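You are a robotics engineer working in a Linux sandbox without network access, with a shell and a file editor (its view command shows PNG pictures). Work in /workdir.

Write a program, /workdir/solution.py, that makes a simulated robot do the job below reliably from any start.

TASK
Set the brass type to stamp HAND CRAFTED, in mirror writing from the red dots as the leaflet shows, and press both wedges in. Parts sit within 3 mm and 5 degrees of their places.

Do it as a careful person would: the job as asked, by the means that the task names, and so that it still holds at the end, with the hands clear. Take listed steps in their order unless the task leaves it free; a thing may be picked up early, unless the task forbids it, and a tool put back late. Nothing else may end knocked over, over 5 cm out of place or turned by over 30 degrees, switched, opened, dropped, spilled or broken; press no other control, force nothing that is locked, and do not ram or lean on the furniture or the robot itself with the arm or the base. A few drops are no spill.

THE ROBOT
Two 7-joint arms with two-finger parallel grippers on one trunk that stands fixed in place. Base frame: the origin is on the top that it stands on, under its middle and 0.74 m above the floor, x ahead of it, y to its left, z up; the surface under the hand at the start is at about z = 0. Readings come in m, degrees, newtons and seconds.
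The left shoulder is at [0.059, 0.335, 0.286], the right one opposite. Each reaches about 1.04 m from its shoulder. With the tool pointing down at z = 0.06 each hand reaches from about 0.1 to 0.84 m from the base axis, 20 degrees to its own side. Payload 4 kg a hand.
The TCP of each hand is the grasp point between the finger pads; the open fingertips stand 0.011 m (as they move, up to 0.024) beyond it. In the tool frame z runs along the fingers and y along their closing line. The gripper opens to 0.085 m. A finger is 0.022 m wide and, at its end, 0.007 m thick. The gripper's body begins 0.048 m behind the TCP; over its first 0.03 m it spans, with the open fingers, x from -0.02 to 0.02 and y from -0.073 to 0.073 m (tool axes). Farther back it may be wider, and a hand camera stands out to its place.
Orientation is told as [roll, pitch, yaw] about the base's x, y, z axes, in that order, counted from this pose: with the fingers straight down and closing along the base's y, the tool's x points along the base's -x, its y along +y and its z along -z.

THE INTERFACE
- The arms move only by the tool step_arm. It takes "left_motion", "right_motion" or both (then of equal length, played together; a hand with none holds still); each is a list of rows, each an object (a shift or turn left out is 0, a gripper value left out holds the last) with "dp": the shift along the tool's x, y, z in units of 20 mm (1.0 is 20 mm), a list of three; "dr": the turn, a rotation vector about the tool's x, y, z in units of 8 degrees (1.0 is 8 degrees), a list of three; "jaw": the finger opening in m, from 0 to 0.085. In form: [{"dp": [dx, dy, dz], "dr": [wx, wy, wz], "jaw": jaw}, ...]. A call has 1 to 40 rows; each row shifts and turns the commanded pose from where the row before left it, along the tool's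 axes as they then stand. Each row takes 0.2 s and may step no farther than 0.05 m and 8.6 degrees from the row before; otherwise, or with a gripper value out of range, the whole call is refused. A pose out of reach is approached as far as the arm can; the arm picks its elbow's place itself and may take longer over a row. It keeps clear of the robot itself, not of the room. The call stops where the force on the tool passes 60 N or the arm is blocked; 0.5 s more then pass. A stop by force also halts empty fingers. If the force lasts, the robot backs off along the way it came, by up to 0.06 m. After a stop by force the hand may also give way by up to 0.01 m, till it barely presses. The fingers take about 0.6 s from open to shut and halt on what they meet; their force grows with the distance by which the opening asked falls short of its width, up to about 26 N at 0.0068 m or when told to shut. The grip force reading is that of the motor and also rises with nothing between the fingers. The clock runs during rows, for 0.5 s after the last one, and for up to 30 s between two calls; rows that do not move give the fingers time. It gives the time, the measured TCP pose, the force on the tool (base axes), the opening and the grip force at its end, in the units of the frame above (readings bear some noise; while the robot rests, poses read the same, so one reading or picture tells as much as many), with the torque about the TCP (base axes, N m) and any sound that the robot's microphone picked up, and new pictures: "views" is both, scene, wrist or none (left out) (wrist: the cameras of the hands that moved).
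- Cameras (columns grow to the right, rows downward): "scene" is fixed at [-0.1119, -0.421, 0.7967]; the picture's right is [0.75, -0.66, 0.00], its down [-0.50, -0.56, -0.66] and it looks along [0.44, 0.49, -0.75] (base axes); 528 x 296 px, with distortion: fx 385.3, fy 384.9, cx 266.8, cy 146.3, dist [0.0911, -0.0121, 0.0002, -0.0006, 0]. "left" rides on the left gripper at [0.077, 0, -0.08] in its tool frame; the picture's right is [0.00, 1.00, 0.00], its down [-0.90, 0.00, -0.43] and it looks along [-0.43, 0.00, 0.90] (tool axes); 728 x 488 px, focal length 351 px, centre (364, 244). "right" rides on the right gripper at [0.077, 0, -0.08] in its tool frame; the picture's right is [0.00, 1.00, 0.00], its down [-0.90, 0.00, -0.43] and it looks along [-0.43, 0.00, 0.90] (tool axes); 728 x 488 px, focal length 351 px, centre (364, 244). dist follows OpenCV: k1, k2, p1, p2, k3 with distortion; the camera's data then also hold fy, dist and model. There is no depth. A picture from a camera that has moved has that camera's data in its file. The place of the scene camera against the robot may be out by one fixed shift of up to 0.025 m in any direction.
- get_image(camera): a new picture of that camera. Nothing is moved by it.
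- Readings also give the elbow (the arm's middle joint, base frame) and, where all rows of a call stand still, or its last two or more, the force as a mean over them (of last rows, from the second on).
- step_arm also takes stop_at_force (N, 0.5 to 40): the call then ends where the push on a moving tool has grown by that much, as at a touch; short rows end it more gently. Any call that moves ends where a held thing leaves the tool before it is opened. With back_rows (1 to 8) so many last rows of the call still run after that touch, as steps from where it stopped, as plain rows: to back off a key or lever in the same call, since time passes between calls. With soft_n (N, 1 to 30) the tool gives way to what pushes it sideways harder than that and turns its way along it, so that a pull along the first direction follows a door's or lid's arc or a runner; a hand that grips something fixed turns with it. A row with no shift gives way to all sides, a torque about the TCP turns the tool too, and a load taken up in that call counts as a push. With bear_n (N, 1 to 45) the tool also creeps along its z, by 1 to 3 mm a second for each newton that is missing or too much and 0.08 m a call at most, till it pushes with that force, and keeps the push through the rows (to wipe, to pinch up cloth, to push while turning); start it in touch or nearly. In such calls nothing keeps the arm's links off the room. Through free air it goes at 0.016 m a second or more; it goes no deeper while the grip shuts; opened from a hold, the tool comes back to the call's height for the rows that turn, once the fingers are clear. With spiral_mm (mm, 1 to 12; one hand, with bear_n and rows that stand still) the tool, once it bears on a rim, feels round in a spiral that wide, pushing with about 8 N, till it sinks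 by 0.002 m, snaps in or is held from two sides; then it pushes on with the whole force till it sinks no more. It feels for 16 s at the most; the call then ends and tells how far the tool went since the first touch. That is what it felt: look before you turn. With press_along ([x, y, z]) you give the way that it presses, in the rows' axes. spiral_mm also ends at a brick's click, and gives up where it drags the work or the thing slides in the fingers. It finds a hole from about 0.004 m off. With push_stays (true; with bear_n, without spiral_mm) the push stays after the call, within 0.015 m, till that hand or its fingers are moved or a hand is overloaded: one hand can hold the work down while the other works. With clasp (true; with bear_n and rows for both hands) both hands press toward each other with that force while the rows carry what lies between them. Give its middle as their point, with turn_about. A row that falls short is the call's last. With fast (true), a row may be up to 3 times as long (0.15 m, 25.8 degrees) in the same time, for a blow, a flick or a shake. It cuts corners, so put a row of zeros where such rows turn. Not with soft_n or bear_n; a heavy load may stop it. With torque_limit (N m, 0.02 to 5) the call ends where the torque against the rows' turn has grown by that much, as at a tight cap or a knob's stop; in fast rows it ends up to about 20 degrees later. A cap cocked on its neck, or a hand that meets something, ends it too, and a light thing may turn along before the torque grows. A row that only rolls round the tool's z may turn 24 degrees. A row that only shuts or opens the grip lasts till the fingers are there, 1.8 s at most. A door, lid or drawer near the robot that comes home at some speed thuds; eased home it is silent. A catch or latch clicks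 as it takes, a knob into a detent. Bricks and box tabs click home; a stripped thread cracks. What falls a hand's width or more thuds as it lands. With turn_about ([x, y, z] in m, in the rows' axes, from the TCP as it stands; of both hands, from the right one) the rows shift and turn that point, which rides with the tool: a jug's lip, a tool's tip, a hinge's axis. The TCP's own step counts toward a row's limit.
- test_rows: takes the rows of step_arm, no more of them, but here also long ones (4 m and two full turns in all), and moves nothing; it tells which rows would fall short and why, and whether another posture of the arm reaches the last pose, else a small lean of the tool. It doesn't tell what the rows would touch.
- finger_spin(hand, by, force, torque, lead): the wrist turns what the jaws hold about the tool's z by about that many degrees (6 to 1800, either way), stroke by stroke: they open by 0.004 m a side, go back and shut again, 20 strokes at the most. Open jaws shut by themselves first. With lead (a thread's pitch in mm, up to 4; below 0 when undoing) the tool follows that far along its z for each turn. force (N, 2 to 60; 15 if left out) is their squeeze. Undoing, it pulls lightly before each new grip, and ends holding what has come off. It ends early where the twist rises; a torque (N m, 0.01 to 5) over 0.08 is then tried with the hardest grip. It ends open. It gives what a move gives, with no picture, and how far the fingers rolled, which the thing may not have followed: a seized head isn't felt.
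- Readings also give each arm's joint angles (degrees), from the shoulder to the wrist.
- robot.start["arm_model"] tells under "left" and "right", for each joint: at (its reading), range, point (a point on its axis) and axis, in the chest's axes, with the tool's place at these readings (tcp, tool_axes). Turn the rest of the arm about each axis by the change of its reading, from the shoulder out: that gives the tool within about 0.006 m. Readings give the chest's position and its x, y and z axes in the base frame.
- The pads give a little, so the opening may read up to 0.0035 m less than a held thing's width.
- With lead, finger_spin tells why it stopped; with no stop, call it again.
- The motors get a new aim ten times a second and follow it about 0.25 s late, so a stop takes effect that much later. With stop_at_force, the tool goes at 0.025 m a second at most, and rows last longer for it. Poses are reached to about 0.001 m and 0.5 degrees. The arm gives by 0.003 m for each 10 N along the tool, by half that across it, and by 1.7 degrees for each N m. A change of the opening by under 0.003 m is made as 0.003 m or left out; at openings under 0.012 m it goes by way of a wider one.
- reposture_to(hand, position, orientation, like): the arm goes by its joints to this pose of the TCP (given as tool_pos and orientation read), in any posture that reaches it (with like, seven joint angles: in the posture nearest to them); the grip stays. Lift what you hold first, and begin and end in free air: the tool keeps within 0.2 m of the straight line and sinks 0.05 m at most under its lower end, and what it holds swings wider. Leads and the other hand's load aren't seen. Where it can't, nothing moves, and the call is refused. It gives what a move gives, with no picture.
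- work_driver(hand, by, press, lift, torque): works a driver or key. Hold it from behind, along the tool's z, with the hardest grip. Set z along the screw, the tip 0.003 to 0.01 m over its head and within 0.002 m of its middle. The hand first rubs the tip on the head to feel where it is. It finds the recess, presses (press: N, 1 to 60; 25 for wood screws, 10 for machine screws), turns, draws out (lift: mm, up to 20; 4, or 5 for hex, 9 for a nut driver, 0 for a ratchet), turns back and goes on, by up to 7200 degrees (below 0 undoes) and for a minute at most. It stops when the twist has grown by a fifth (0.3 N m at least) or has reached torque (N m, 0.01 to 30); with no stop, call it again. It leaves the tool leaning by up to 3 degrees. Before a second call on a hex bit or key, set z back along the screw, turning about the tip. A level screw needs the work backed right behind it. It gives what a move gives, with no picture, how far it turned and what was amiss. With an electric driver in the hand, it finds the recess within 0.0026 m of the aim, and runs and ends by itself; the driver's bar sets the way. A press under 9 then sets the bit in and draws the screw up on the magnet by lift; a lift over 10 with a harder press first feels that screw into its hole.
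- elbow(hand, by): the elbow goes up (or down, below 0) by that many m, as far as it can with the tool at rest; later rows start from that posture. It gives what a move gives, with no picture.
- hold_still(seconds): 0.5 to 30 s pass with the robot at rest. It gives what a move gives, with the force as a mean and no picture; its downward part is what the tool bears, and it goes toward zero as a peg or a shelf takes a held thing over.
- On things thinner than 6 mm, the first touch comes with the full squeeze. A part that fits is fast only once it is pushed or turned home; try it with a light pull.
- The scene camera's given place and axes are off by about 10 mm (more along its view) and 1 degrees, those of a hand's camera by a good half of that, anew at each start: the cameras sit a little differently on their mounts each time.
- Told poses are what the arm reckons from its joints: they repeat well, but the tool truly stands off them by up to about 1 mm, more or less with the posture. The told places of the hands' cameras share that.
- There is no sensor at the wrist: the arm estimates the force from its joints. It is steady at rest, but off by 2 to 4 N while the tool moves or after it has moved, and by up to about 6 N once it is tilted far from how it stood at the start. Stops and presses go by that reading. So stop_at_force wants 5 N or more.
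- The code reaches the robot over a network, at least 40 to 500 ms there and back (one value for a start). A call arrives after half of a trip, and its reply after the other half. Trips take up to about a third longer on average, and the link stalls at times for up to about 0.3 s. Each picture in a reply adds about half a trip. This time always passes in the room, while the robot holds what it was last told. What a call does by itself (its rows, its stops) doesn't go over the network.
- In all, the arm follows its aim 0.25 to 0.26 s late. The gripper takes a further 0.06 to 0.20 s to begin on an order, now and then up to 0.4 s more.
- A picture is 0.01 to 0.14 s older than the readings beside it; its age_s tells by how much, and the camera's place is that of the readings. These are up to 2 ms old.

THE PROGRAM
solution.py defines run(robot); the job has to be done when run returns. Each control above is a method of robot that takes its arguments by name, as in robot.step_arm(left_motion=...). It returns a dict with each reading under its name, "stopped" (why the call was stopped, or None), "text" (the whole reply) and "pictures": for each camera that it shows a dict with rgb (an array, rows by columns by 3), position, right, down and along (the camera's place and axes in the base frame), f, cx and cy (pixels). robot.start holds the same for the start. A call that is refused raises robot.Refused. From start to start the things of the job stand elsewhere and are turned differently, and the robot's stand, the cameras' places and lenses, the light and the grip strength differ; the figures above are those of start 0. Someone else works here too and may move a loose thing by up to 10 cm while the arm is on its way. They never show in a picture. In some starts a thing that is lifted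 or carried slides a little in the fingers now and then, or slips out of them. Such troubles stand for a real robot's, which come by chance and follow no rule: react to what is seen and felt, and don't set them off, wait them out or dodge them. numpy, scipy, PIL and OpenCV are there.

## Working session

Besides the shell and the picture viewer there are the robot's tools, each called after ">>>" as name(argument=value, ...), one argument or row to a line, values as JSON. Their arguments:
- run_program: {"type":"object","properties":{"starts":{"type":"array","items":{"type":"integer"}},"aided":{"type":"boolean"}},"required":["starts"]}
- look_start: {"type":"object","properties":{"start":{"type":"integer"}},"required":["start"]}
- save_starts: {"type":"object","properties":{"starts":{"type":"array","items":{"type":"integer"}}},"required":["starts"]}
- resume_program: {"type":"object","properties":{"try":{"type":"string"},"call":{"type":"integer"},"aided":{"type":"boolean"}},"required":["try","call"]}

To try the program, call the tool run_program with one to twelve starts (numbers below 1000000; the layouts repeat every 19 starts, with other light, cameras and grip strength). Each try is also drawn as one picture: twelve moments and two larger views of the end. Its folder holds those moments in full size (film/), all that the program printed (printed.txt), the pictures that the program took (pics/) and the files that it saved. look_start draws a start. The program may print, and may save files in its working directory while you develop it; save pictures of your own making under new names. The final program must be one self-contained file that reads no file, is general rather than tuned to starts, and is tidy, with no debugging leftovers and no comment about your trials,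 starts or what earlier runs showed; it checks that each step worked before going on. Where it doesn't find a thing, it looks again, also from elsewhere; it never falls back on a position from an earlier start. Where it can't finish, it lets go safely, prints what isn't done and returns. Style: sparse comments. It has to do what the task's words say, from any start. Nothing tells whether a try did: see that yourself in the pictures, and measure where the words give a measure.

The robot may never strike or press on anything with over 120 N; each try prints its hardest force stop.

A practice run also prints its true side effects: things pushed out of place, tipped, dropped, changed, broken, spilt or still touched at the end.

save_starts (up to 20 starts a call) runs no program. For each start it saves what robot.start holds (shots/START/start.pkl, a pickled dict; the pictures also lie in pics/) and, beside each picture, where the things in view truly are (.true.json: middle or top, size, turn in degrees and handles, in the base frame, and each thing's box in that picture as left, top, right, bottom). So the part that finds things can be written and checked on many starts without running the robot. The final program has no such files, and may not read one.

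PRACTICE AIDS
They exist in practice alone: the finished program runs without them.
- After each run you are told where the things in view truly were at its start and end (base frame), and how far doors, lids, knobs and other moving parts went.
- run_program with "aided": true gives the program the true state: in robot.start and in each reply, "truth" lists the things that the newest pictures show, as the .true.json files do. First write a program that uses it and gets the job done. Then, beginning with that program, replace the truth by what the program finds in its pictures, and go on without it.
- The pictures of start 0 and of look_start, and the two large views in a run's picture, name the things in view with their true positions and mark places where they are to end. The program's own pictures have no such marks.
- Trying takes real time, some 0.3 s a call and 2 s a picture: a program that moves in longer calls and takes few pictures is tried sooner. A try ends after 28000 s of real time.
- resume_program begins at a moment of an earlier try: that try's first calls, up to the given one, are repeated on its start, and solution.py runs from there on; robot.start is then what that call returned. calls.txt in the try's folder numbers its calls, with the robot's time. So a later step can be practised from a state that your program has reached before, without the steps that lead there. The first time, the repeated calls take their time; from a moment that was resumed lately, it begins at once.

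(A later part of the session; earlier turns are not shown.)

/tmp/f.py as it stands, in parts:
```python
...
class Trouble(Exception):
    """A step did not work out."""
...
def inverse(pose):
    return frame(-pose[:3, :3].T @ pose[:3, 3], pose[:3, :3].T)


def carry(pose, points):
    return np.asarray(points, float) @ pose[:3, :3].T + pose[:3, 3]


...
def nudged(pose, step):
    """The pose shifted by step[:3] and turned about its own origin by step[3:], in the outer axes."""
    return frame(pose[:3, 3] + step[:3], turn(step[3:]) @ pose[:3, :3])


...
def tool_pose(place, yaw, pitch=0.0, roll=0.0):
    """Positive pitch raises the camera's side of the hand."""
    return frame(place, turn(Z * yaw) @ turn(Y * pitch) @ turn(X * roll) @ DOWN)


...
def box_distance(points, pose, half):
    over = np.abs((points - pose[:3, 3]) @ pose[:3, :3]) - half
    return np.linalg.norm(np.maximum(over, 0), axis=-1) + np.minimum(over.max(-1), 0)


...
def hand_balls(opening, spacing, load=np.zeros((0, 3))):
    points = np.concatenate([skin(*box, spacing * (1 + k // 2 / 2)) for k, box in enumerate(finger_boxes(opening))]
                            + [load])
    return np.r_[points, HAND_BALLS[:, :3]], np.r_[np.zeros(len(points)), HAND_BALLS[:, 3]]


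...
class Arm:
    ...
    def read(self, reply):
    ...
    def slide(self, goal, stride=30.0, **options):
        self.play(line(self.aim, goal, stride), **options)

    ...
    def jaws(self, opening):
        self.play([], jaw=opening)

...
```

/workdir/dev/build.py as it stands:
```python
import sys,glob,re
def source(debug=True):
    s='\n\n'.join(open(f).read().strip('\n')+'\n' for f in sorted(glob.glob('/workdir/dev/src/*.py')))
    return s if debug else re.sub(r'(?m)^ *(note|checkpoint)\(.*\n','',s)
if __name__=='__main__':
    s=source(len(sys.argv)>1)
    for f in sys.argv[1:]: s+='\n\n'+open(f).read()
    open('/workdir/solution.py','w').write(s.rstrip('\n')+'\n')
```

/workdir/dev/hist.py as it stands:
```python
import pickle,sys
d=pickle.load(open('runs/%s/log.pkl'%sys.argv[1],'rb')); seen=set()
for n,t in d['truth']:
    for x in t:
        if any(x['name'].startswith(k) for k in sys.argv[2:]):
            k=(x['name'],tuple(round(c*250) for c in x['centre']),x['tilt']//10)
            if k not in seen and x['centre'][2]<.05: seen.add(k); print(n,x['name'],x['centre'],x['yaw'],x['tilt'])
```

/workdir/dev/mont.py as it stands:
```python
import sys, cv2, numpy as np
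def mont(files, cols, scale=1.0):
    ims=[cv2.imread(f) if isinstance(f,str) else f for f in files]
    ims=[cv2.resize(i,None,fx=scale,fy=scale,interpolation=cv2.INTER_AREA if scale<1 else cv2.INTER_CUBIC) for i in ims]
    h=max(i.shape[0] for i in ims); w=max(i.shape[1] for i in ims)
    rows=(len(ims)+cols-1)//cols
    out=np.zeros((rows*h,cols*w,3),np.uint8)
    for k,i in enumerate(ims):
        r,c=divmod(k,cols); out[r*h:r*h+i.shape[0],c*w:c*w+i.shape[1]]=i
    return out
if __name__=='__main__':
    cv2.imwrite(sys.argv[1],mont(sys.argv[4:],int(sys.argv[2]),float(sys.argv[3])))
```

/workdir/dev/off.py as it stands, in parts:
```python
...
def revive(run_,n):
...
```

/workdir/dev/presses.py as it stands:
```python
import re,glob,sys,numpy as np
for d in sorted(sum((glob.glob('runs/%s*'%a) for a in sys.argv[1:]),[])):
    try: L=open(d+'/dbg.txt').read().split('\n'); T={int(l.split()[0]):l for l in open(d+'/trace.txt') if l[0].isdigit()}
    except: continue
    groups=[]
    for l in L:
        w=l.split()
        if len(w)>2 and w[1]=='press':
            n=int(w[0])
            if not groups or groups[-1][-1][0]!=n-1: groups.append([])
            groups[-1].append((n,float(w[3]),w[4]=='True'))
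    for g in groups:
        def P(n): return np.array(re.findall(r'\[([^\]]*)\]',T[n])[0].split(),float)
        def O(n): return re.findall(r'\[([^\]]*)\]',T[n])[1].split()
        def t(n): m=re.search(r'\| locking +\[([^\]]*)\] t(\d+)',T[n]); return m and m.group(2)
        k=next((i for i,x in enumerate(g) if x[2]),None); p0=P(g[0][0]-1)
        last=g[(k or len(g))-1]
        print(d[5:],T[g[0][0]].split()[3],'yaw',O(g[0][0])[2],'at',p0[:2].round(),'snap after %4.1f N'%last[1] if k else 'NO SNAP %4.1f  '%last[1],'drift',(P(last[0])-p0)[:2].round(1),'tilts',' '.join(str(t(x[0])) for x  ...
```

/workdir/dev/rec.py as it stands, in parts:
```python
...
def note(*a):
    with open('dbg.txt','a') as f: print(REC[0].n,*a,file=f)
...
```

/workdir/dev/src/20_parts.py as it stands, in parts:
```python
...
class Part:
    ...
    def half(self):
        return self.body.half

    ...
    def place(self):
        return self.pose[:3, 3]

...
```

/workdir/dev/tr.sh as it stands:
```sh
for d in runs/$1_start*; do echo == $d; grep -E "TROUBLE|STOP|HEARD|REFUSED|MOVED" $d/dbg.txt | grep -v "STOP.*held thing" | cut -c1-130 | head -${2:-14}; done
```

View /workdir/runs/026_start52/film.png

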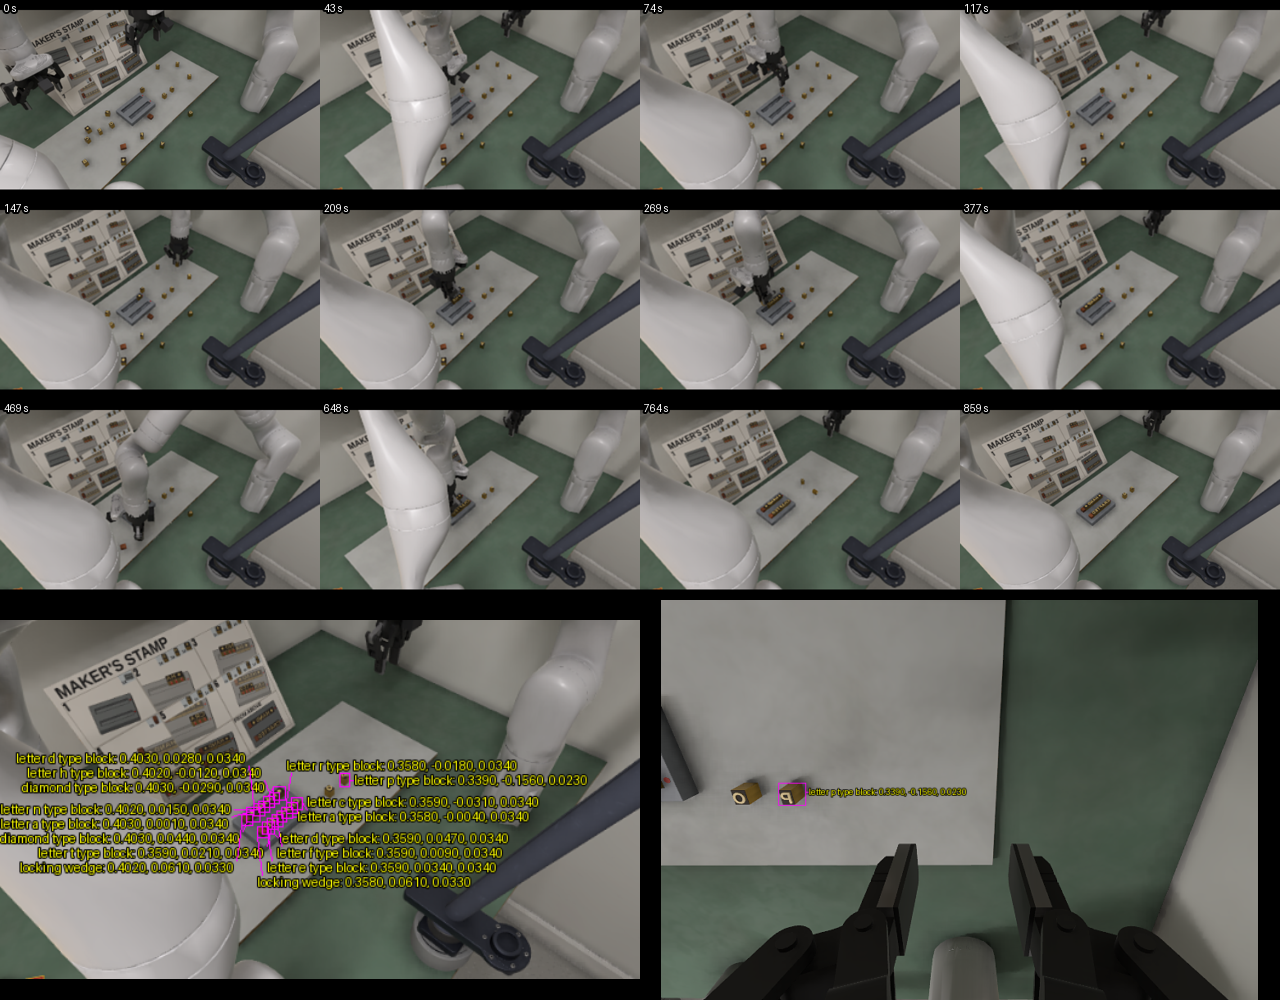

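>>> run_program(
  starts=[38,39,40,41,42,43,44,45,46,47],
  aided=true,
)

```text
start 38: the program ran to its end; ended at 813 s after 411 calls; force stops 0; side effects: none; picture: runs/027_start38/film.png
truly, at the start (base frame, m): diamond type block middle [0.368, 0.219, 0.023], turned 14.0 degrees; letter h type block middle [0.402, -0.299, 0.023], turned 125.0 degrees; letter a type block middle [0.249, 0.121, 0.023], turned -37.0 degrees; letter n type block middle [0.147, -0.12, 0.011], turned 15.0 degrees; letter d type block middle [0.331, 0.107, 0.023], turned -108.0 degrees; diamond type block middle [0.382, 0.294, 0.023], turned 57.0 degrees; letter c type block middle [0.244, 0.208, 0.023], turned -143.0 degrees; letter r type block middle [0.218, -0.097, 0.023], turned 29.0 degrees; letter a type block middle [0.397, -0.166, 0.023], turned 79.0 degrees; letter f type block middle [0.393, -0.243, 0.023], turned -130.0 degrees; letter t type block middle [0.248, -0.139, 0.023], turned 146.0 degrees; letter e type block middle [0.165, -0.03, 0.011], turned 175.0 degrees; letter d type block middle [0.249, 0.05, 0.023], turned -86.0 degrees; locking wedge middle [0.335, -0.227, 0.018], turned -170.0 degrees; locking wedge middle [0.155, -0.169, 0.006], turned -73.0 degrees; type leaflet middle [0.616, -0.04, 0.133], turned -92.0 degrees
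truly, at the end (base frame, m): diamond type block middle [0.352, -0.078, 0.034], turned -90.0 degrees; letter h type block middle [0.352, -0.062, 0.034], turned 90.0 degrees; letter a type block middle [0.308, -0.054, 0.034], turned -90.0 degrees; letter n type block middle [0.353, -0.035, 0.034], turned 90.0 degrees; letter d type block middle [0.308, -0.003, 0.034], turned -90.0 degrees; diamond type block middle [0.352, -0.006, 0.034], turned 90.0 degrees; letter c type block middle [0.308, -0.081, 0.034], turned -90.0 degrees; letter r type block middle [0.308, -0.068, 0.034], turned -90.0 degrees; letter a type block middle [0.352, -0.049, 0.034], turned -90.0 degrees; letter f type block middle [0.308, -0.041, 0.034], turned -90.0 degrees; letter t type block middle [0.308, -0.029, 0.034], turned -90.0 degrees; letter e type block middle [0.308, -0.016, 0.034], turned -90.0 degrees; letter d type block middle [0.352, -0.022, 0.034], turned -90.0 degrees; locking wedge middle [0.352, 0.011, 0.033], turned -90.0 degrees; locking wedge middle [0.308, 0.011, 0.033], turned 90.0 degrees; letter b type block middle [0.29, 0.232, 0.023], turned -90.0 degrees
Both rows are set and wedged.

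start 39: the program ran to its end; ended at 981 s after 511 calls; force stops 0; side effects: none; picture: runs/027_start39/film.png
truly, at the start (base frame, m): diamond type block middle [0.2, 0.195, 0.023], turned -144.0 degrees; letter h type block middle [0.332, -0.208, 0.023], turned -64.0 degrees; letter a type block middle [0.167, 0.034, 0.011], turned 153.0 degrees; letter d type block middle [0.165, -0.067, 0.008], turned 83.0 degrees; diamond type block middle [0.252, 0.284, 0.023], turned -128.0 degrees; letter c type block middle [0.24, 0.212, 0.023], turned 99.0 degrees; letter r type block middle [0.229, -0.037, 0.023], turned 176.0 degrees; letter a type block middle [0.297, 0.106, 0.023], turned 15.0 degrees; letter t type block middle [0.194, -0.178, 0.023], turned 2.0 degrees; letter e type block middle [0.173, 0.143, 0.011], turned -26.0 degrees; letter d type block middle [0.239, 0.031, 0.023], turned -17.0 degrees; locking wedge middle [0.328, -0.109, 0.018], turned 126.0 degrees; locking wedge middle [0.202, 0.108, 0.018], turned -85.0 degrees; type leaflet middle [0.621, 0.007, 0.133], turned -89.0 degrees; letter b type block middle [0.29, 0.282, 0.023], turned -90.0 degrees; letter p type block middle [0.29, -0.156, 0.023], turned -90.0 degrees
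truly, at the end (base frame, m): diamond type block middle [0.352, -0.028, 0.034], turned 90.0 degrees; letter h type block middle [0.352, -0.012, 0.034], turned -90.0 degrees; letter a type block middle [0.308, -0.003, 0.034], turned -90.0 degrees; letter n type block middle [0.352, 0.015, 0.034], turned -90.0 degrees; letter d type block middle [0.308, 0.047, 0.034], turned -90.0 degrees; diamond type block middle [0.352, 0.044, 0.034], turned 90.0 degrees; letter c type block middle [0.308, -0.031, 0.034], turned -90.0 degrees; letter r type block middle [0.308, -0.017, 0.034], turned -90.0 degrees; letter a type block middle [0.352, 0.002, 0.034], turned -90.0 degrees; letter f type block middle [0.308, 0.009, 0.034], turned -90.0 degrees; letter t type block middle [0.308, 0.022, 0.034], turned -90.0 degrees; letter e type block middle [0.308, 0.034, 0.034], turned -90.0 degrees; letter d type block middle [0.352, 0.028, 0.034], turned -90.0 degrees; locking wedge middle [0.352, 0.061, 0.033], turned 90.0 degrees; locking wedge middle [0.308, 0.061, 0.033], turned -90.0 degrees; letter b type block middle [0.29, 0.282, 0.023], turned -90.0 degrees
Both rows are set and wedged.

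start 40: the program ran to its end; ended at 810 s after 435 calls; force stops 0; side effects: none; picture: runs/027_start40/film.png
truly, at the start (base frame, m): diamond type block middle [0.447, 0.239, 0.023], turned -13.0 degrees; letter h type block middle [0.425, -0.185, 0.023], turned -148.0 degrees; letter a type block middle [0.413, 0.007, 0.023], turned -38.0 degrees; letter n type block middle [0.217, -0.077, 0.008], turned -86.0 degrees; letter d type block middle [0.304, 0.086, 0.023], turned 18.0 degrees; diamond type block middle [0.39, 0.267, 0.023], turned 27.0 degrees; letter c type block middle [0.373, 0.229, 0.023], turned 46.0 degrees; letter r type block middle [0.45, -0.218, 0.023], turned 90.0 degrees; letter a type block middle [0.383, 0.056, 0.023], turned -117.0 degrees; letter f type block middle [0.213, -0.263, 0.011], turned -63.0 degrees; letter t type block middle [0.445, -0.331, 0.023], turned 97.0 degrees; letter e type block middle [0.293, -0.084, 0.023], turned -120.0 degrees; letter d type block middle [0.302, -0.203, 0.023], turned 126.0 degrees; locking wedge middle [0.39, -0.236, 0.018], turned -38.0 degrees; locking wedge middle [0.295, -0.255, 0.018], turned -103.0 degrees; letter b type block middle [0.34, 0.182, 0.023], turned -90.0 degrees
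truly, at the end (base frame, m): diamond type block middle [0.402, -0.128, 0.034], turned -90.0 degrees; letter h type block middle [0.402, -0.112, 0.034], turned -90.0 degrees; letter a type block middle [0.402, -0.099, 0.034], turned -90.0 degrees; letter n type block middle [0.402, -0.085, 0.034], turned -90.0 degrees; letter d type block middle [0.358, -0.053, 0.034], turned -90.0 degrees; diamond type block middle [0.402, -0.056, 0.034], turned -90.0 degrees; letter c type block middle [0.358, -0.131, 0.034], turned -90.0 degrees; letter r type block middle [0.358, -0.117, 0.034], turned -90.0 degrees; letter a type block middle [0.358, -0.104, 0.034], turned -90.0 degrees; letter f type block middle [0.358, -0.091, 0.034], turned -90.0 degrees; letter t type block middle [0.358, -0.079, 0.034], turned -90.0 degrees; letter e type block middle [0.358, -0.066, 0.034], turned -90.0 degrees; letter d type block middle [0.402, -0.072, 0.034], turned -90.0 degrees; locking wedge middle [0.402, -0.039, 0.033], turned -91.0 degrees; locking wedge middle [0.358, -0.039, 0.033], turned -90.0 degrees; letter p type block middle [0.34, -0.256, 0.023], turned -90.0 degrees
Both rows are set and wedged.

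start 41: the program ran to its end; ended at 930 s after 482 calls; force stops 0; side effects: none; picture: runs/027_start41/film.png
truly, at the start (base frame, m): diamond type block middle [0.342, 0.36, 0.023], turned -56.0 degrees; letter h type block middle [0.273, -0.227, 0.023], turned -138.0 degrees; letter a type block middle [0.193, 0.07, 0.023], turned 47.0 degrees; letter n type block middle [0.293, -0.025, 0.023], turned 62.0 degrees; letter d type block middle [0.155, 0.031, 0.023], turned 73.0 degrees; diamond type block middle [0.252, 0.391, 0.023], turned -137.0 degrees; letter c type block middle [0.289, 0.374, 0.023], turned 73.0 degrees; letter r type block middle [0.129, -0.047, 0.011], turned 102.0 degrees; letter a type block middle [0.354, 0.181, 0.023], turned 104.0 degrees; letter f type block middle [0.359, 0.058, 0.023], turned -127.0 degrees; letter t type block middle [0.117, 0.083, 0.006], turned -167.0 degrees; letter e type block middle [0.346, -0.089, 0.023], turned 127.0 degrees; letter d type block middle [0.189, 0.202, 0.023], turned -109.0 degrees; locking wedge middle [0.192, 0.019, 0.018], turned -177.0 degrees; locking wedge middle [0.279, 0.239, 0.018], turned 53.0 degrees; type leaflet middle [0.559, 0.027, 0.133], turned -93.0 degrees
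truly, at the end (base frame, m): diamond type block middle [0.302, 0.022, 0.034], turned -90.0 degrees; letter h type block middle [0.302, 0.038, 0.034], turned -90.0 degrees; letter a type block middle [0.302, 0.051, 0.034], turned -90.0 degrees; letter n type block middle [0.302, 0.065, 0.034], turned -90.0 degrees; letter d type block middle [0.302, 0.078, 0.034], turned -90.0 degrees; diamond type block middle [0.302, 0.094, 0.034], turned 90.0 degrees; letter c type block middle [0.258, 0.019, 0.034], turned -90.0 degrees; letter r type block middle [0.258, 0.033, 0.034], turned -90.0 degrees; letter a type block middle [0.258, 0.046, 0.034], turned -90.0 degrees; letter f type block middle [0.258, 0.059, 0.034], turned -90.0 degrees; letter t type block middle [0.258, 0.071, 0.034], turned -90.0 degrees; letter e type block middle [0.258, 0.084, 0.034], turned -90.0 degrees; letter d type block middle [0.258, 0.097, 0.034], turned -90.0 degrees; locking wedge middle [0.302, 0.111, 0.033], turned 90.0 degrees; locking wedge middle [0.258, 0.111, 0.033], turned 90.0 degrees; letter b type block middle [0.24, 0.332, 0.023], turned -90.0 degrees
Both rows are set and wedged.

start 42: the program ran to its end; ended at 882 s after 467 calls; force stops 0; side effects: none; picture: runs/027_start42/film.png
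truly, at the start (base frame, m): diamond type block middle [0.339, 0.286, 0.023], turned 150.0 degrees; letter h type block middle [0.305, -0.348, 0.023], turned 14.0 degrees; letter n type block middle [0.403, -0.124, 0.023], turned -165.0 degrees; letter d type block middle [0.269, 0.055, 0.023], turned 141.0 degrees; diamond type block middle [0.319, 0.207, 0.023], turned -89.0 degrees; letter c type block middle [0.221, 0.206, 0.023], turned 60.0 degrees; letter a type block middle [0.175, 0.106, 0.011], turned -13.0 degrees; letter f type block middle [0.439, -0.263, 0.023], turned 6.0 degrees; letter t type block middle [0.244, -0.069, 0.023], turned -178.0 degrees; letter e type block middle [0.211, -0.067, 0.023], turned -38.0 degrees; letter d type block middle [0.386, -0.218, 0.023], turned -117.0 degrees; locking wedge middle [0.26, 0.109, 0.018], turned -110.0 degrees; locking wedge middle [0.142, -0.113, 0.006], turned 56.0 degrees; type leaflet middle [0.607, -0.05, 0.133], turned -93.0 degrees; type holder middle [0.33, -0.035, 0.022], turned -90.0 degrees; letter b type block middle [0.29, 0.232, 0.023], turned -90.0 degrees
truly, at the end (base frame, m): diamond type block middle [0.352, -0.006, 0.034], turned 90.0 degrees; letter h type block middle [0.352, -0.062, 0.034], turned 90.0 degrees; letter a type block middle [0.352, -0.049, 0.034], turned -90.0 degrees; letter n type block middle [0.352, -0.035, 0.034], turned -90.0 degrees; letter d type block middle [0.352, -0.022, 0.034], turned -90.0 degrees; diamond type block middle [0.352, -0.078, 0.034], turned -90.0 degrees; letter c type block middle [0.308, -0.081, 0.034], turned -90.0 degrees; letter r type block middle [0.308, -0.068, 0.034], turned -90.0 degrees; letter a type block middle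 [0.308, -0.054, 0.034], turned -90.0 degrees; letter f type block middle [0.308, -0.041, 0.034], turned -90.0 degrees; letter t type block middle [0.308, -0.029, 0.034], turned -90.0 degrees; letter e type block middle [0.308, -0.016, 0.034], turned -90.0 degrees; letter d type block middle [0.308, -0.003, 0.034], turned -90.0 degrees; locking wedge middle [0.352, 0.011, 0.033], turned -90.0 degrees; locking wedge middle [0.308, 0.011, 0.033], turned 90.0 degrees; letter b type block middle [0.29, 0.232, 0.023], turned -90.0 degrees
Both rows are set and wedged.

start 43: the program ran to its end; ended at 883 s after 463 calls; force stops 0; side effects: none; picture: runs/027_start43/film.png
truly, at the start (base frame, m): diamond type block middle [0.241, 0.228, 0.023], turned 103.0 degrees; letter h type block middle [0.294, -0.272, 0.023], turned 82.0 degrees; letter a type block middle [0.273, 0.191, 0.023], turned 14.0 degrees; letter n type block middle [0.353, -0.195, 0.023], turned 69.0 degrees; letter d type block middle [0.283, -0.115, 0.023], turned 30.0 degrees; diamond type block middle [0.445, 0.315, 0.023], turned -29.0 degrees; letter c type block middle [0.38, 0.272, 0.023], turned 8.0 degrees; letter r type block middle [0.266, -0.217, 0.023], turned -116.0 degrees; letter a type block middle [0.429, -0.09, 0.023], turned 13.0 degrees; letter f type block middle [0.374, 0.104, 0.023], turned -19.0 degrees; letter t type block middle [0.204, 0.001, 0.011], turned 28.0 degrees; letter e type block middle [0.226, -0.094, 0.011], turned 5.0 degrees; letter d type block middle [0.221, 0.045, 0.007], turned 104.0 degrees; locking wedge middle [0.205, 0.157, 0.006], turned -139.0 degrees; locking wedge middle [0.399, -0.088, 0.018], turned 2.0 degrees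; letter b type block middle [0.34, 0.282, 0.023], turned -90.0 degrees
truly, at the end (base frame, m): diamond type block middle [0.403, -0.028, 0.034], turned 90.0 degrees; letter h type block middle [0.402, -0.012, 0.034], turned 90.0 degrees; letter a type block middle [0.358, -0.003, 0.034], turned -90.0 degrees; letter n type block middle [0.402, 0.015, 0.034], turned 90.0 degrees; letter d type block middle [0.403, 0.028, 0.034], turned -90.0 degrees; diamond type block middle [0.402, 0.044, 0.034], turned -90.0 degrees; letter c type block middle [0.358, -0.031, 0.034], turned -90.0 degrees; letter r type block middle [0.358, -0.017, 0.034], turned -90.0 degrees; letter a type block middle [0.402, 0.001, 0.034], turned -90.0 degrees; letter f type block middle [0.358, 0.009, 0.034], turned -90.0 degrees; letter t type block middle [0.358, 0.022, 0.034], turned -90.0 degrees; letter e type block middle [0.359, 0.034, 0.034], turned -90.0 degrees; letter d type block middle [0.358, 0.047, 0.034], turned -90.0 degrees; locking wedge middle [0.358, 0.061, 0.033], turned -90.0 degrees; locking wedge middle [0.402, 0.061, 0.033], turned 90.0 degrees; letter b type block middle [0.34, 0.282, 0.023], turned -90.0 degrees
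Both rows are set and wedged.

start 44: the program ran to its end; ended at 971 s after 510 calls; force stops 0; side effects: none; picture: runs/027_start44/film.png
truly, at the start (base frame, m): diamond type block middle [0.428, 0.283, 0.023], turned -80.0 degrees; letter h type block middle [0.403, -0.218, 0.023], turned -42.0 degrees; letter a type block middle [0.462, 0.17, 0.023], turned 164.0 degrees; letter n type block middle [0.453, -0.089, 0.023], turned -178.0 degrees; letter d type block middle [0.466, 0.106, 0.023], turned 79.0 degrees; diamond type block middle [0.421, 0.422, 0.023], turned 54.0 degrees; letter c type block middle [0.339, 0.257, 0.023], turned 91.0 degrees; letter r type block middle [0.216, 0.043, 0.008], turned -104.0 degrees; letter a type block middle [0.261, 0.237, 0.023], turned -63.0 degrees; letter f type block middle [0.212, -0.127, 0.006], turned -13.0 degrees; letter t type block middle [0.518, -0.215, 0.023], turned -133.0 degrees; letter e type block middle [0.21, 0.107, 0.011], turned -133.0 degrees; letter d type block middle [0.213, 0.163, 0.011], turned 125.0 degrees; locking wedge middle [0.43, -0.025, 0.018], turned -21.0 degrees; locking wedge middle [0.193, 0.027, 0.006], turned 37.0 degrees; letter o type block middle [0.34, -0.058, 0.023], turned -90.0 degrees
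truly, at the end (base frame, m): diamond type block middle [0.402, 0.022, 0.034], turned -90.0 degrees; letter h type block middle [0.402, 0.038, 0.034], turned -90.0 degrees; letter a type block middle [0.402, 0.051, 0.034], turned -90.0 degrees; letter n type block middle [0.402, 0.065, 0.034], turned -90.0 degrees; letter d type block middle [0.402, 0.078, 0.034], turned -90.0 degrees; diamond type block middle [0.402, 0.094, 0.034], turned 90.0 degrees; letter c type block middle [0.358, 0.019, 0.034], turned -90.0 degrees; letter r type block middle [0.358, 0.032, 0.034], turned -90.0 degrees; letter a type block middle [0.358, 0.046, 0.034], turned -90.0 degrees; letter f type block middle [0.358, 0.059, 0.034], turned -90.0 degrees; letter t type block middle [0.358, 0.071, 0.034], turned -90.0 degrees; letter e type block middle [0.358, 0.084, 0.034], turned -90.0 degrees; letter d type block middle [0.358, 0.097, 0.034], turned -90.0 degrees; locking wedge middle [0.402, 0.111, 0.033], turned -90.0 degrees; locking wedge middle [0.358, 0.111, 0.033], turned -90.0 degrees; letter b type block middle [0.34, 0.332, 0.023], turned -90.0 degrees
Both rows are set and wedged.

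start 45: the program ran to its end; ended at 814 s after 430 calls; force stops 0; side effects: none; picture: runs/027_start45/film.png
truly, at the start (base frame, m): diamond type block middle [0.341, 0.254, 0.023], turned -179.0 degrees; letter h type block middle [0.198, -0.118, 0.023], turned -133.0 degrees; letter a type block middle [0.409, 0.114, 0.023], turned -16.0 degrees; letter n type block middle [0.18, -0.295, 0.011], turned 75.0 degrees; letter d type block middle [0.401, -0.163, 0.023], turned 145.0 degrees; diamond type block middle [0.225, 0.181, 0.023], turned 70.0 degrees; letter c type block middle [0.268, 0.167, 0.023], turned 21.0 degrees; letter r type block middle [0.297, -0.338, 0.023], turned 30.0 degrees; letter a type block middle [0.197, -0.074, 0.023], turned -56.0 degrees; letter f type block middle [0.312, 0.091, 0.023], turned -113.0 degrees; letter t type block middle [0.449, -0.285, 0.023], turned -92.0 degrees; letter e type block middle [0.387, -0.212, 0.023], turned 32.0 degrees; letter d type block middle [0.146, 0.03, 0.011], turned 160.0 degrees; locking wedge middle [0.397, -0.067, 0.018], turned 116.0 degrees; locking wedge middle [0.36, 0.054, 0.018], turned -141.0 degrees; type leaflet middle [0.594, -0.062, 0.133], turned -92.0 degrees
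truly, at the end (base frame, m): diamond type block middle [0.352, -0.006, 0.034], turned 90.0 degrees; letter h type block middle [0.352, -0.062, 0.034], turned -90.0 degrees; letter a type block middle [0.309, -0.054, 0.034], turned -90.0 degrees; letter n type block middle [0.352, -0.035, 0.034], turned 90.0 degrees; letter d type block middle [0.352, -0.022, 0.034], turned -90.0 degrees; diamond type block middle [0.352, -0.078, 0.034], turned 90.0 degrees; letter c type block middle [0.308, -0.081, 0.034], turned -90.0 degrees; letter r type block middle [0.309, -0.067, 0.034], turned -90.0 degrees; letter a type block middle [0.352, -0.049, 0.034], turned -90.0 degrees; letter f type block middle [0.308, -0.041, 0.034], turned -90.0 degrees; letter t type block middle [0.308, -0.029, 0.034], turned -90.0 degrees; letter e type block middle [0.308, -0.016, 0.034], turned -90.0 degrees; letter d type block middle [0.309, -0.003, 0.034], turned -90.0 degrees; locking wedge middle [0.352, 0.011, 0.033], turned 90.0 degrees; locking wedge middle [0.308, 0.011, 0.033], turned -90.0 degrees; letter b type block middle [0.29, 0.232, 0.023], turned -90.0 degrees
Both rows are set and wedged.

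start 46: the program ran to its end; ended at 994 s after 512 calls; force stops 0; side effects: none; picture: runs/027_start46/film.png
truly, at the start (base frame, m): diamond type block middle [0.307, 0.406, 0.023], turned 50.0 degrees; letter h type block middle [0.249, -0.067, 0.023], turned 54.0 degrees; letter a type block middle [0.174, 0.192, 0.011], turned -64.0 degrees; letter n type block middle [0.198, -0.188, 0.023], turned -142.0 degrees; letter d type block middle [0.304, 0.201, 0.023], turned 165.0 degrees; diamond type block middle [0.332, 0.342, 0.023], turned 142.0 degrees; letter c type block middle [0.176, 0.241, 0.007], turned 25.0 degrees; letter r type block middle [0.176, 0.014, 0.011], turned 42.0 degrees; letter a type block middle [0.169, 0.129, 0.007], turned 85.0 degrees; letter f type block middle [0.223, -0.031, 0.023], turned 105.0 degrees; letter t type block middle [0.339, -0.106, 0.023], turned -93.0 degrees; letter e type block middle [0.163, 0.057, 0.011], turned -15.0 degrees; letter d type block middle [0.226, 0.034, 0.023], turned -98.0 degrees; locking wedge middle [0.331, -0.219, 0.018], turned 173.0 degrees; locking wedge middle [0.206, 0.204, 0.018], turned 166.0 degrees; type holder middle [0.33, 0.065, 0.022], turned -90.0 degrees
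truly, at the end (base frame, m): diamond type block middle [0.352, 0.094, 0.034], turned -90.0 degrees; letter h type block middle [0.352, 0.038, 0.034], turned 90.0 degrees; letter a type block middle [0.352, 0.051, 0.034], turned -90.0 degrees; letter n type block middle [0.352, 0.065, 0.034], turned -90.0 degrees; letter d type block middle [0.308, 0.097, 0.034], turned -90.0 degrees; diamond type block middle [0.352, 0.022, 0.034], turned 90.0 degrees; letter c type block middle [0.308, 0.019, 0.034], turned -90.0 degrees; letter r type block middle [0.308, 0.033, 0.034], turned -90.0 degrees; letter a type block middle [0.308, 0.046, 0.034], turned -90.0 degrees; letter f type block middle [0.308, 0.059, 0.034], turned -90.0 degrees; letter t type block middle [0.308, 0.071, 0.034], turned -90.0 degrees; letter e type block middle [0.308, 0.084, 0.034], turned -90.0 degrees; letter d type block middle [0.352, 0.078, 0.034], turned -90.0 degrees; locking wedge middle [0.308, 0.111, 0.033], turned 90.0 degrees; locking wedge middle [0.352, 0.111, 0.033], turned -90.0 degrees; letter b type block middle [0.29, 0.332, 0.023], turned -90.0 degrees
Both rows are set and wedged.

start 47: the program ran to its end; ended at 911 s after 486 calls; force stops 0; side effects: none; picture: runs/027_start47/film.png
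truly, at the start (base frame, m): diamond type block middle [0.235, 0.158, 0.023], turned 30.0 degrees; letter h type block middle [0.264, -0.315, 0.023], turned -118.0 degrees; letter a type block middle [0.177, -0.09, 0.023], turned 145.0 degrees; letter n type block middle [0.111, -0.148, 0.011], turned 13.0 degrees; letter d type block middle [0.34, 0.108, 0.023], turned 5.0 degrees; diamond type block middle [0.289, 0.272, 0.023], turned -17.0 degrees; letter c type block middle [0.329, 0.281, 0.023], turned -64.0 degrees; letter r type block middle [0.15, -0.197, 0.023], turned 12.0 degrees; letter a type block middle [0.27, 0.138, 0.023], turned -24.0 degrees; letter f type block middle [0.124, -0.066, 0.011], turned -46.0 degrees; letter t type block middle [0.388, -0.297, 0.023], turned -101.0 degrees; letter e type block middle [0.197, 0.092, 0.023], turned 179.0 degrees; letter d type block middle [0.168, 0.053, 0.023], turned 138.0 degrees; locking wedge middle [0.194, -0.246, 0.018], turned -2.0 degrees; locking wedge middle [0.162, -0.333, 0.018], turned -63.0 degrees; type leaflet middle [0.562, -0.03, 0.133], turned -95.0 degrees
truly, at the end (base frame, m): diamond type block middle [0.302, -0.078, 0.034], turned -90.0 degrees; letter h type block middle [0.302, -0.062, 0.034], turned 90.0 degrees; letter a type block middle [0.302, -0.049, 0.034], turned -90.0 degrees; letter n type block middle [0.302, -0.035, 0.034], turned 90.0 degrees; letter d type block middle [0.258, -0.003, 0.034], turned -90.0 degrees; diamond type block middle [0.302, -0.006, 0.034], turned -90.0 degrees; letter c type block middle [0.258, -0.081, 0.034], turned -90.0 degrees; letter r type block middle [0.258, -0.067, 0.034], turned -90.0 degrees; letter a type block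 middle [0.258, -0.053, 0.034], turned -90.0 degrees; letter f type block middle [0.258, -0.041, 0.034], turned -90.0 degrees; letter t type block middle [0.258, -0.028, 0.034], turned -90.0 degrees; letter e type block middle [0.258, -0.016, 0.034], turned -90.0 degrees; letter d type block middle [0.302, -0.022, 0.034], turned -90.0 degrees; locking wedge middle [0.302, 0.011, 0.033], turned 90.0 degrees; locking wedge middle [0.258, 0.011, 0.033], turned -90.0 degrees; letter b type block middle [0.24, 0.232, 0.023], turned -90.0 degrees
Both rows are set and wedged.
```

```bash
cd /workdir; ls runs | tail -12; sh dev/tr.sh 027; python3 dev/presses.py 027
```

```text
025_start52
026_start52
027_start38
027_start39
027_start40
027_start41
027_start42
027_start43
027_start44
027_start45
027_start46
027_start47
== runs/027_start38
== runs/027_start39
== runs/027_start40
== runs/027_start41
== runs/027_start42
177 TROUBLE the fingers met something on the way to the wedge
205 REFUSED it found no way there; nothing moved
== runs/027_start43
187 REFUSED it found no way there; nothing moved
== runs/027_start44
== runs/027_start45
== runs/027_start46
292 TROUBLE stopped (right hand): the held thing left the tool; the commanded pose is now the measured one
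366 TROUBLE stopped (right hand): the held thing left the tool; the commanded pose is now the measured one
== runs/027_start47
418 TROUBLE stopped (left hand): the held thing left the tool; the commanded pose is now the measured one
027_start38 r yaw -90 at [352.  17.] snap after 11.7 N drift [0.2 0.6] tilts 0 0 0 1 0 0
027_start38 l yaw 90 at [308.  17.] snap after 10.3 N drift [ 0.2 -0.2] tilts 0 0 0 0 0 0
027_start39 r yaw -90 at [352.  68.] snap after  6.7 N drift [0.2 0.6] tilts 0 0 0 0 0 0
027_start39 r yaw -90 at [308.  68.] snap after 10.8 N drift [0.5 0.9] tilts 0 0 1 1 0 0 0
027_start40 r yaw 90 at [402. -32.] snap after  8.0 N drift [0.5 0. ] tilts 0 0 0 0 0 0
027_start40 r yaw -90 at [358. -33.] snap after 16.4 N drift [0.2 0.6] tilts 0 0 0 1 0 0
027_start41 l yaw -90 at [303. 117.] snap after 16.3 N drift [ 0.5 -0.5] tilts 0 0 1 1 0
027_start41 l yaw 90 at [259. 117.] snap after 13.1 N drift [ 0.1 -0.6] tilts 0 0 0 0 0
027_start42 l yaw 90 at [352.  17.] snap after  7.6 N drift [0.6 0.1] tilts 0 0 0 0 0 0
027_start42 l yaw 90 at [308.  17.] snap after 16.3 N drift [ 0.4 -0.1] tilts 0 0 1 1 1
027_start43 r yaw 90 at [402.  67.] snap after 11.3 N drift [0.2 0.7] tilts 0 0 1 1 2 2 2
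027_start43 l yaw 90 at [358.  68.] snap after 14.0 N drift [ 1.  -0.5] tilts 0 0 0 1 0 0
027_start44 l yaw -90 at [401. 118.] snap after 15.2 N drift [0.7 0. ] tilts 0 0 0 1 0 0
027_start44 l yaw 90 at [357. 117.] snap after  2.1 N drift [-0.1  0. ] tilts 0 0 0 0 0 1
027_start45 r yaw -90 at [353.  17.] snap after  9.7 N drift [0.5 0.9] tilts 0 0 1 0 0 0
027_start45 r yaw 90 at [308.  18.] snap after 18.0 N drift [0.4 0.8] tilts 0 0 1 1 1
027_start46 l yaw -90 at [352. 118.] snap after  8.6 N drift [ 0.5 -0.3] tilts 0 0 0 0 0
027_start46 r yaw -90 at [308. 116.] snap after 12.9 N drift [0.2 0.7] tilts 0 0 0 0 0 0
027_start47 r yaw -90 at [302.  17.] snap after  9.6 N drift [0.5 0.6] tilts 0 0 0 0 0 0
027_start47 r yaw -90 at [257.  18.] NO SNAP 27.6   drift [0.1 0.1] tilts 0 0 0 0 0 1
```

```bash
cd /workdir && awk '$1>=160 && $1<=215' runs/027_start42/dbg.txt | grep -v "holder seen"; echo; awk '$1>=170 && $1<=180' runs/027_start42/trace.txt | cut -c1-220; echo; tail -22 runs/027_start47/dbg.txt; grep -n snap runs/027_start47/trace.txt | cut -c1-200
```

```text
163 holder [0.1 0.1 0. ] 0.86
163 set * 0.98 [-0.2 -0.1  0. ] True
163 ---- t 297.2 [6, 0] 0 cpu 13
166 holder [-0.4  0.2  0. ] 0.83
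166 set * 0.99 [-0.1 -0.2  0. ] True
166 set H 0.97 [ 0.  -0.2  0. ] True
166 set A 0.97 [0.  0.3 0. ] True
166 set N 0.97 [ 0.1 -0.   0. ] True
166 set D 0.97 [ 0.1 -0.1  0. ] True
166 set * 0.98 [-0. -0.  0.] True
166 wood 0.008610517
166 set wedge 0.4 [-0.5 -0.   0.4] False
170 study wedge [260.1 108.9  18. ] [0.3 0.9 0. ] fit 0.59 0.52
174 study wedge [260.1 108.8  18. ] [0.3 0.9 0. ] fit 0.65 0.52
174 inspected wedge ('wedge', array([260.1, 108.8,  18. ]), array([0.3, 0.9, 0. ]), 0.65)
177 TROUBLE the fingers met something on the way to the wedge
177 ---- t 341.6 [6, 0] 0 cpu 17
181 holder [ 0.1 -0.2  0. ] 0.85
181 set * 0.99 [-0.3 -0.3  0. ] True
181 set H 0.97 [-0.3 -0.2  0. ] True
181 set A 0.98 [-0.2  0.2  0. ] True
181 set N 0.96 [-0.1  0.   0. ] True
181 set D 0.98 [-0.1 -0.1  0. ] True
181 set * 0.98 [-0.1 -0.1  0. ] True
181 wood 0.0074233864
181 set wedge 0.45 [-0.9 -0.1  0.1] False
186 study wedge [259.6 108.7  18. ] [0.3 0.9 0. ] fit 0.78 0.58
186 inspected wedge ('wedge', array([259.6, 108.7,  18. ]), array([0.3, 0.9, 0. ]), 0.78)
197 ---- t 389.6 [6, 0] 0 cpu 27
200 study wedge [230.4  64.9  18. ] [0.3 0.9 0. ] fit 0.75 0.59
200 inspected wedge ('wedge', array([230.4,  64.9,  18. ]), array([0.3, 0.9, 0. ]), 0.75)
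205 REFUSED it found no way there; nothing moved
213 ---- t 431.4 [6, 0] 0 cpu 31

170 316.6 step r [256.1 109.8  92.6] [  0 -15 -10] q [ 74  37  -3 100  24  44  77] o 40.0 F [-1 -1  0]   
171 322.1 repo r [ 380.4 -330.1  209.6] [   0    0 -180] q [  0   9   0 117   0  55   0] o 40.0 F [0 1 1]   
172 324.6 repo l [263.8 107.7  91.7] [  0 -15 171] q [ 39  28  -1 120 -10  46 -23] o 85.3 F [ 2 -1  1]   
173 326.2 step l [264.  107.9  92.8] [  0 -15 171] q [ 39  28  -1 120 -10  46 -23] o 39.6 F [ 1 -1  0]   
174 327.1 step l [263.9 108.   92.7] [  0 -15 171] q [ 39  28  -1 120 -10  46 -23] o 39.6 F [ 1 -1  0]   
175 337.5 repo l [267.4 131.4  85.7] [ 0 62 70] q [   8   55   25  134  -67   78 -165] o 39.6 F [-2 -2  0]   
176 338.7 step l [267.7 131.1  85.4] [ 0 62 70] q [   8   55   25  134  -67   78 -165] o 27.7 F [-2 -1 -1]   
177 341.6 step l [267.9 130.8  40.8] [ 0 62 70] q [   7   62   23  132  -71   76 -160] o 27.7 F [-1 -2 -2]  stopped in row 3 (left hand): the force on the tool changed by as much as was asked; the c 
178 342.8 step l [267.9 131.   83.2] [ 0 62 70] q [   8   55   25  134  -67   78 -165] o 27.7 F [ 0 -1 -3]   
179 347.6 repo l [352.  -46.9 127.6] [  0   0 -90] q [  54   34    2   96   -2   51 -140] o 28.1 F [0 1 0]   
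180 349.0 step l [352.  -46.7 127.6] [  0   0 -90] q [  54   34    2   96   -2   51 -140] o 85.3 F [0 1 0]   

460 holder [ 0.5 -1.4  0. ] 0.69
462 down 0.1 [1.1 1.3 3.9]
466 holder [-0.2 -0.1  0. ] 0.68
466 wood 0.06728091
466 set wedge 0.59 [-0.4  0.6  0. ] True
466 holder seen False False
466 ---- t 876.1 [7, 8] 1 cpu 57
470 press 70.3 0.1 True [ 0.2  0.1 -0. ]
471 press 67.5 1.6 True [ 0.4 -0.3 -0. ]
472 press 67.4 7.1 True [ 0.2 -0.1 -0. ]
473 press 67.3 14.1 True [ 0.1  0.1 -0. ]
474 press 67.2 20.9 True [ 0.1  0.2 -0. ]
475 press 66.9 27.6 True [ 0.1  0.1 -0. ]
478 holder [0.  0.2 0. ] 0.64
478 wood 0.06547762
478 set wedge 0.68 [-0.7  0.7 -0.1] True
478 ---- t 893.6 [7, 8] 2 cpu 57
481 holder seen False False
481 inspected O ('O', array([ 239.1, -156.9,   23. ]), array([0., 0., 1.]), 0.98)
481 ---- t 902.2 [7, 8] 2 cpu 58
483 holder seen False False
483 inspected P ('P', array([ 239.2, -205.2,   23. ]), array([0., 0., 1.]), 0.98)
249:249 503.0 step r [302.1  18.3  67.4] [  0   0 -90] q [ 55  35   0 110   0  35  34] o 0.0 F [ 1 -2 14] | locking  [-7. -0. 34.] t0  snap
462:462 872.1 step r [258.1  17.8  59.3] [  0   0 -90] q [ 60  34   0 114   0  32  30] o 15.9 F [1 1 4] | locking  [-7. -0. 26.] t0  snap
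```

```bash
cd /workdir && cat dev/pv.py; python3 dev/hist.py 027_start42 'locking' | head -30
```

```text
# usage: pv.py run x y n0 n1 : crops round a place from the logged pictures
import sys; sys.path.insert(0,'/workdir/dev')
from off import *
run_=sys.argv[1]; P=np.array([float(sys.argv[2]),float(sys.argv[3]),10]); n0,n1=map(int,sys.argv[4:6]); R=int(sys.argv[6]) if len(sys.argv)>6 else 80
D,arms=load('runs/'+run_); S=pickle.load(open('runs/%s/states.pkl'%run_,'rb')); ims=[]
for e in D['log']:
    if n0<=e['n']<=n1:
        st=S[max(k for k in S if k<e['n'])]
        v=view_of(e,arms); c=v.project(P)
        if not v.shows(c[None]).all(): continue
        k=2; im=big(v,k); B=st['scene']['board']
        draw(im,v,carry(B,BOARD_RIM[[v.slant(s)<2 for s in carry(B,BOARD_RIM.mean(1))]]),k)
        im=cv2.getRectSubPix(im,(2*R*k,2*R*k),tuple((c*k).tolist()))
        cv2.putText(im,'%d eye %d %d %d'%(e['n'],*v.eye),(5,20),0,.55,(0,0,255),2); ims.append(im)
print(B[:3,3],heading(B[:,0]),D['holder'][:3,3])
ims=ims[:12]; ims+=[ims[0]*0]*(-len(ims)%4)
cv2.imwrite('m.png',np.vstack([np.hstack(ims[i:i+4]) for i in range(0,len(ims),4)]))
1 locking wedge [0.26, 0.109, 0.018] -110.0 90
1 locking wedge [0.142, -0.113, 0.006] 56.0 90
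193 locking wedge [0.23, 0.066, 0.037] -97.0 90
194 locking wedge [0.231, 0.065, 0.018] -111.0 90
208 locking wedge [0.251, 0.065, 0.043] -13.0 0
209 locking wedge [0.25, 0.065, 0.022] -13.0 0
228 locking wedge [0.352, 0.011, 0.034] -90.0 0
229 locking wedge [0.352, 0.011, 0.035] -90.0 0
405 locking wedge [0.231, -0.076, 0.038] -17.0 90
406 locking wedge [0.231, -0.075, 0.018] 64.0 90
427 locking wedge [0.23, -0.115, 0.043] 80.0 0
428 locking wedge [0.23, -0.115, 0.022] 80.0 0
447 locking wedge [0.308, 0.011, 0.034] 90.0 0
448 locking wedge [0.308, 0.011, 0.035] 90.0 0
```

```bash
cd /workdir && cat > dev/t31.py <<'E'
exec(open('/workdir/dev/off.py').read())
D,job,arms=revive('027_start42',176)
print([(p.kind,p.place.round()) for p in job.scene.parts])
T=tool_pose((267.9,130.8,40.8),70,62,0)
pts,rad=hand_balls(27.7,4)
P=carry(T,pts)
for p in job.scene.parts:
    d=box_distance(P,p.pose,p.half)-rad
    if d.min()<40: print(p.kind,d.min().round(1),pts[d.argmin()].round(),P[d.argmin()].round(), carry(inverse(T),p.place+Z*p.half[2]).round())
print((P[:,2]-rad).min())
tr=[t for n,t in D['truth'] if n<=177][-1]
for n,t in D['truth']:
    if 170<=n<=181:
        print(n,[(q['name'][:9],np.round(np.array(q['centre'])*1000).tolist()) for q in t if q['centre'][1]>.1])
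E
python3 dev/t31.py; grep -n "^17[5-8]" runs/027_start42/calls.txt | cut -c1-400
```

```text
[('wedge', array([261., 109.,  18.])), ('wedge', array([ 141., -112.,    6.])), ('R', array([ 272., -352.,   23.])), ('O', array([ 290., -158.,   23.])), ('P', array([ 291., -206.,   23.])), ('D', array([ 386., -218.,   23.])), ('F', array([ 440., -263.,   23.])), ('A', array([175., 106.,  11.])), ('T', array([244., -69.,  23.])), ('C', array([221., 206.,  23.])), ('B', array([290., 232.,  23.])), ('E', array([211., -68.,  23.]))]
wedge 5.3 [ -7. -14.  24.] [275. 110.  23.] [ 0. -1. 26.]
C 21.3 [-12.  49. -35.] [235. 182.  47.] [-32.  69. -45.]
B 12.6 [  0.   0. -85.] [294. 201.  81.] [-54.  14. -88.]
19.96556656929099
170 [('letter c ', [221.0, 206.0, 23.0]), ('letter a ', [175.0, 106.0, 11.0]), ('locking w', [260.0, 109.0, 18.0]), ('letter b ', [290.0, 232.0, 23.0])]
171 [('letter c ', [221.0, 206.0, 23.0]), ('letter a ', [175.0, 106.0, 11.0]), ('locking w', [260.0, 109.0, 18.0]), ('letter b ', [290.0, 232.0, 23.0])]
172 [('letter c ', [221.0, 206.0, 23.0]), ('letter a ', [175.0, 106.0, 11.0]), ('locking w', [260.0, 109.0, 18.0]), ('letter b ', [290.0, 232.0, 23.0])]
173 [('letter c ', [221.0, 206.0, 23.0]), ('letter a ', [175.0, 106.0, 11.0]), ('locking w', [260.0, 109.0, 18.0]), ('letter b ', [290.0, 232.0, 23.0])]
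174 [('letter c ', [221.0, 206.0, 23.0]), ('letter a ', [175.0, 106.0, 11.0]), ('locking w', [260.0, 109.0, 18.0]), ('letter b ', [290.0, 232.0, 23.0])]
175 [('letter c ', [221.0, 206.0, 23.0]), ('letter a ', [175.0, 106.0, 11.0]), ('locking w', [260.0, 109.0, 18.0]), ('letter b ', [290.0, 232.0, 23.0])]
176 [('letter c ', [221.0, 206.0, 23.0]), ('letter a ', [175.0, 106.0, 11.0]), ('locking w', [260.0, 109.0, 18.0]), ('letter b ', [290.0, 232.0, 23.0])]
177 [('letter c ', [221.0, 206.0, 23.0]), ('letter a ', [175.0, 106.0, 11.0]), ('locking w', [260.0, 109.0, 18.0]), ('letter b ', [290.0, 232.0, 23.0])]
178 [('letter c ', [221.0, 206.0, 23.0]), ('letter a ', [175.0, 106.0, 11.0]), ('locking w', [260.0, 109.0, 18.0]), ('letter b ', [290.0, 232.0, 23.0])]
179 [('letter c ', [221.0, 206.0, 23.0]), ('letter a ', [175.0, 106.0, 11.0]), ('locking w', [260.0, 109.0, 18.0])]
180 [('letter c ', [221.0, 206.0, 23.0]), ('letter a ', [175.0, 106.0, 11.0]), ('locking w', [260.0, 109.0, 18.0])]
181 [('letter c ', [221.0, 206.0, 23.0]), ('letter a ', [175.0, 106.0, 11.0]), ('locking w', [260.0, 109.0, 18.0])]
175:175 337.5 s reposture_to
176:176 338.7 s step_arm
177:177 341.6 s step_arm
178:178 342.8 s step_arm
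```

```bash
cd /workdir && grep -e "----" runs/027_start38/dbg.txt | cut -c1-40 | tr '\n' ';'; cat > dev/drop.py <<'E'
def AFTER(job):
    enter=job.enter; todo=dict(DROPS)
    def dropping(arm,entry):
        key=(job.locked,job.scene.filled[job.locked])
        if key in todo:
            along,across,tilt=todo.pop(key); H=job.scene.holder
            arm.slide(nudged(arm.aim,np.r_[H[:3,0]*along+H[:3,1]*across,H[:3,1]*tilt]))
            note('TEST DROP',key,job.held[1].kind,along,across,tilt)
            arm.jaws(22); arm.jaws(0)
            raise Trouble('test drop')
        return enter(arm,entry)
    job.enter=dropping
E
cat > dev/res.py <<'E'
RESUME=('027_start38',N0)
DROPS={(0,2):(-5,4,10),(0,4):(22,-3,0),(0,6):(0,-14,10),(1,1):(-20,6,15),(1,3):(5,22,10),(1,5):(10,40,0),(1,7):(3,0,15)}
E
```

```text
0 ---- t 0.0 [0, 0] 0 cpu 0;41 ---- t 107.6 [0, 0] 0 cpu 5;60 ---- t 146.8 [1, 0] 0 cpu 6;79 ---- t 183.6 [2, 0] 0 cpu 8;97 ---- t 218.7 [3, 0] 0 cpu 9;116 ---- t 255.4 [4, 0] 0 cpu 11;134 ---- t 283.5 [5, 0] 0 cpu 12;152 ---- t 316.9 [6, 0] 0 cpu 13;175 ---- t 375.0 [6, 0] 0 cpu 17;196 ---- t 420.1 [7, 0] 0 cpu 20;208 ---- t 440.6 [7, 0] 1 cpu 20;234 ---- t 494.4 [7, 1] 1 cpu 22;255 ---- t 533.6 [7, 2] 1 cpu 23;275 ---- t 565.2 [7, 3] 1 cpu 24;294 ---- t 595.1 [7, 4] 1 cpu 25;317 ---- t 641.8 [7, 5] 1 cpu 26;335 ---- t 675.6 [7, 6] 1 cpu 27;353 ---- t 704.4 [7, 7] 1 cpu 28;376 ---- t 752.3 [7, 7] 1 cpu 32;398 ---- t 789.1 [7, 8] 1 cpu 33;
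```

```bash
cd /workdir && sed -i 's/N0/79/' dev/res.py && python3 dev/build.py dev/rec.py dev/drop.py dev/res.py && tail -5 solution.py
```

```text
    job.enter=dropping


RESUME=('027_start38',79)
DROPS={(0,2):(-5,4,10),(0,4):(22,-3,0),(0,6):(0,-14,10),(1,1):(-20,6,15),(1,3):(5,22,10),(1,5):(10,40,0),(1,7):(3,0,15)}
```

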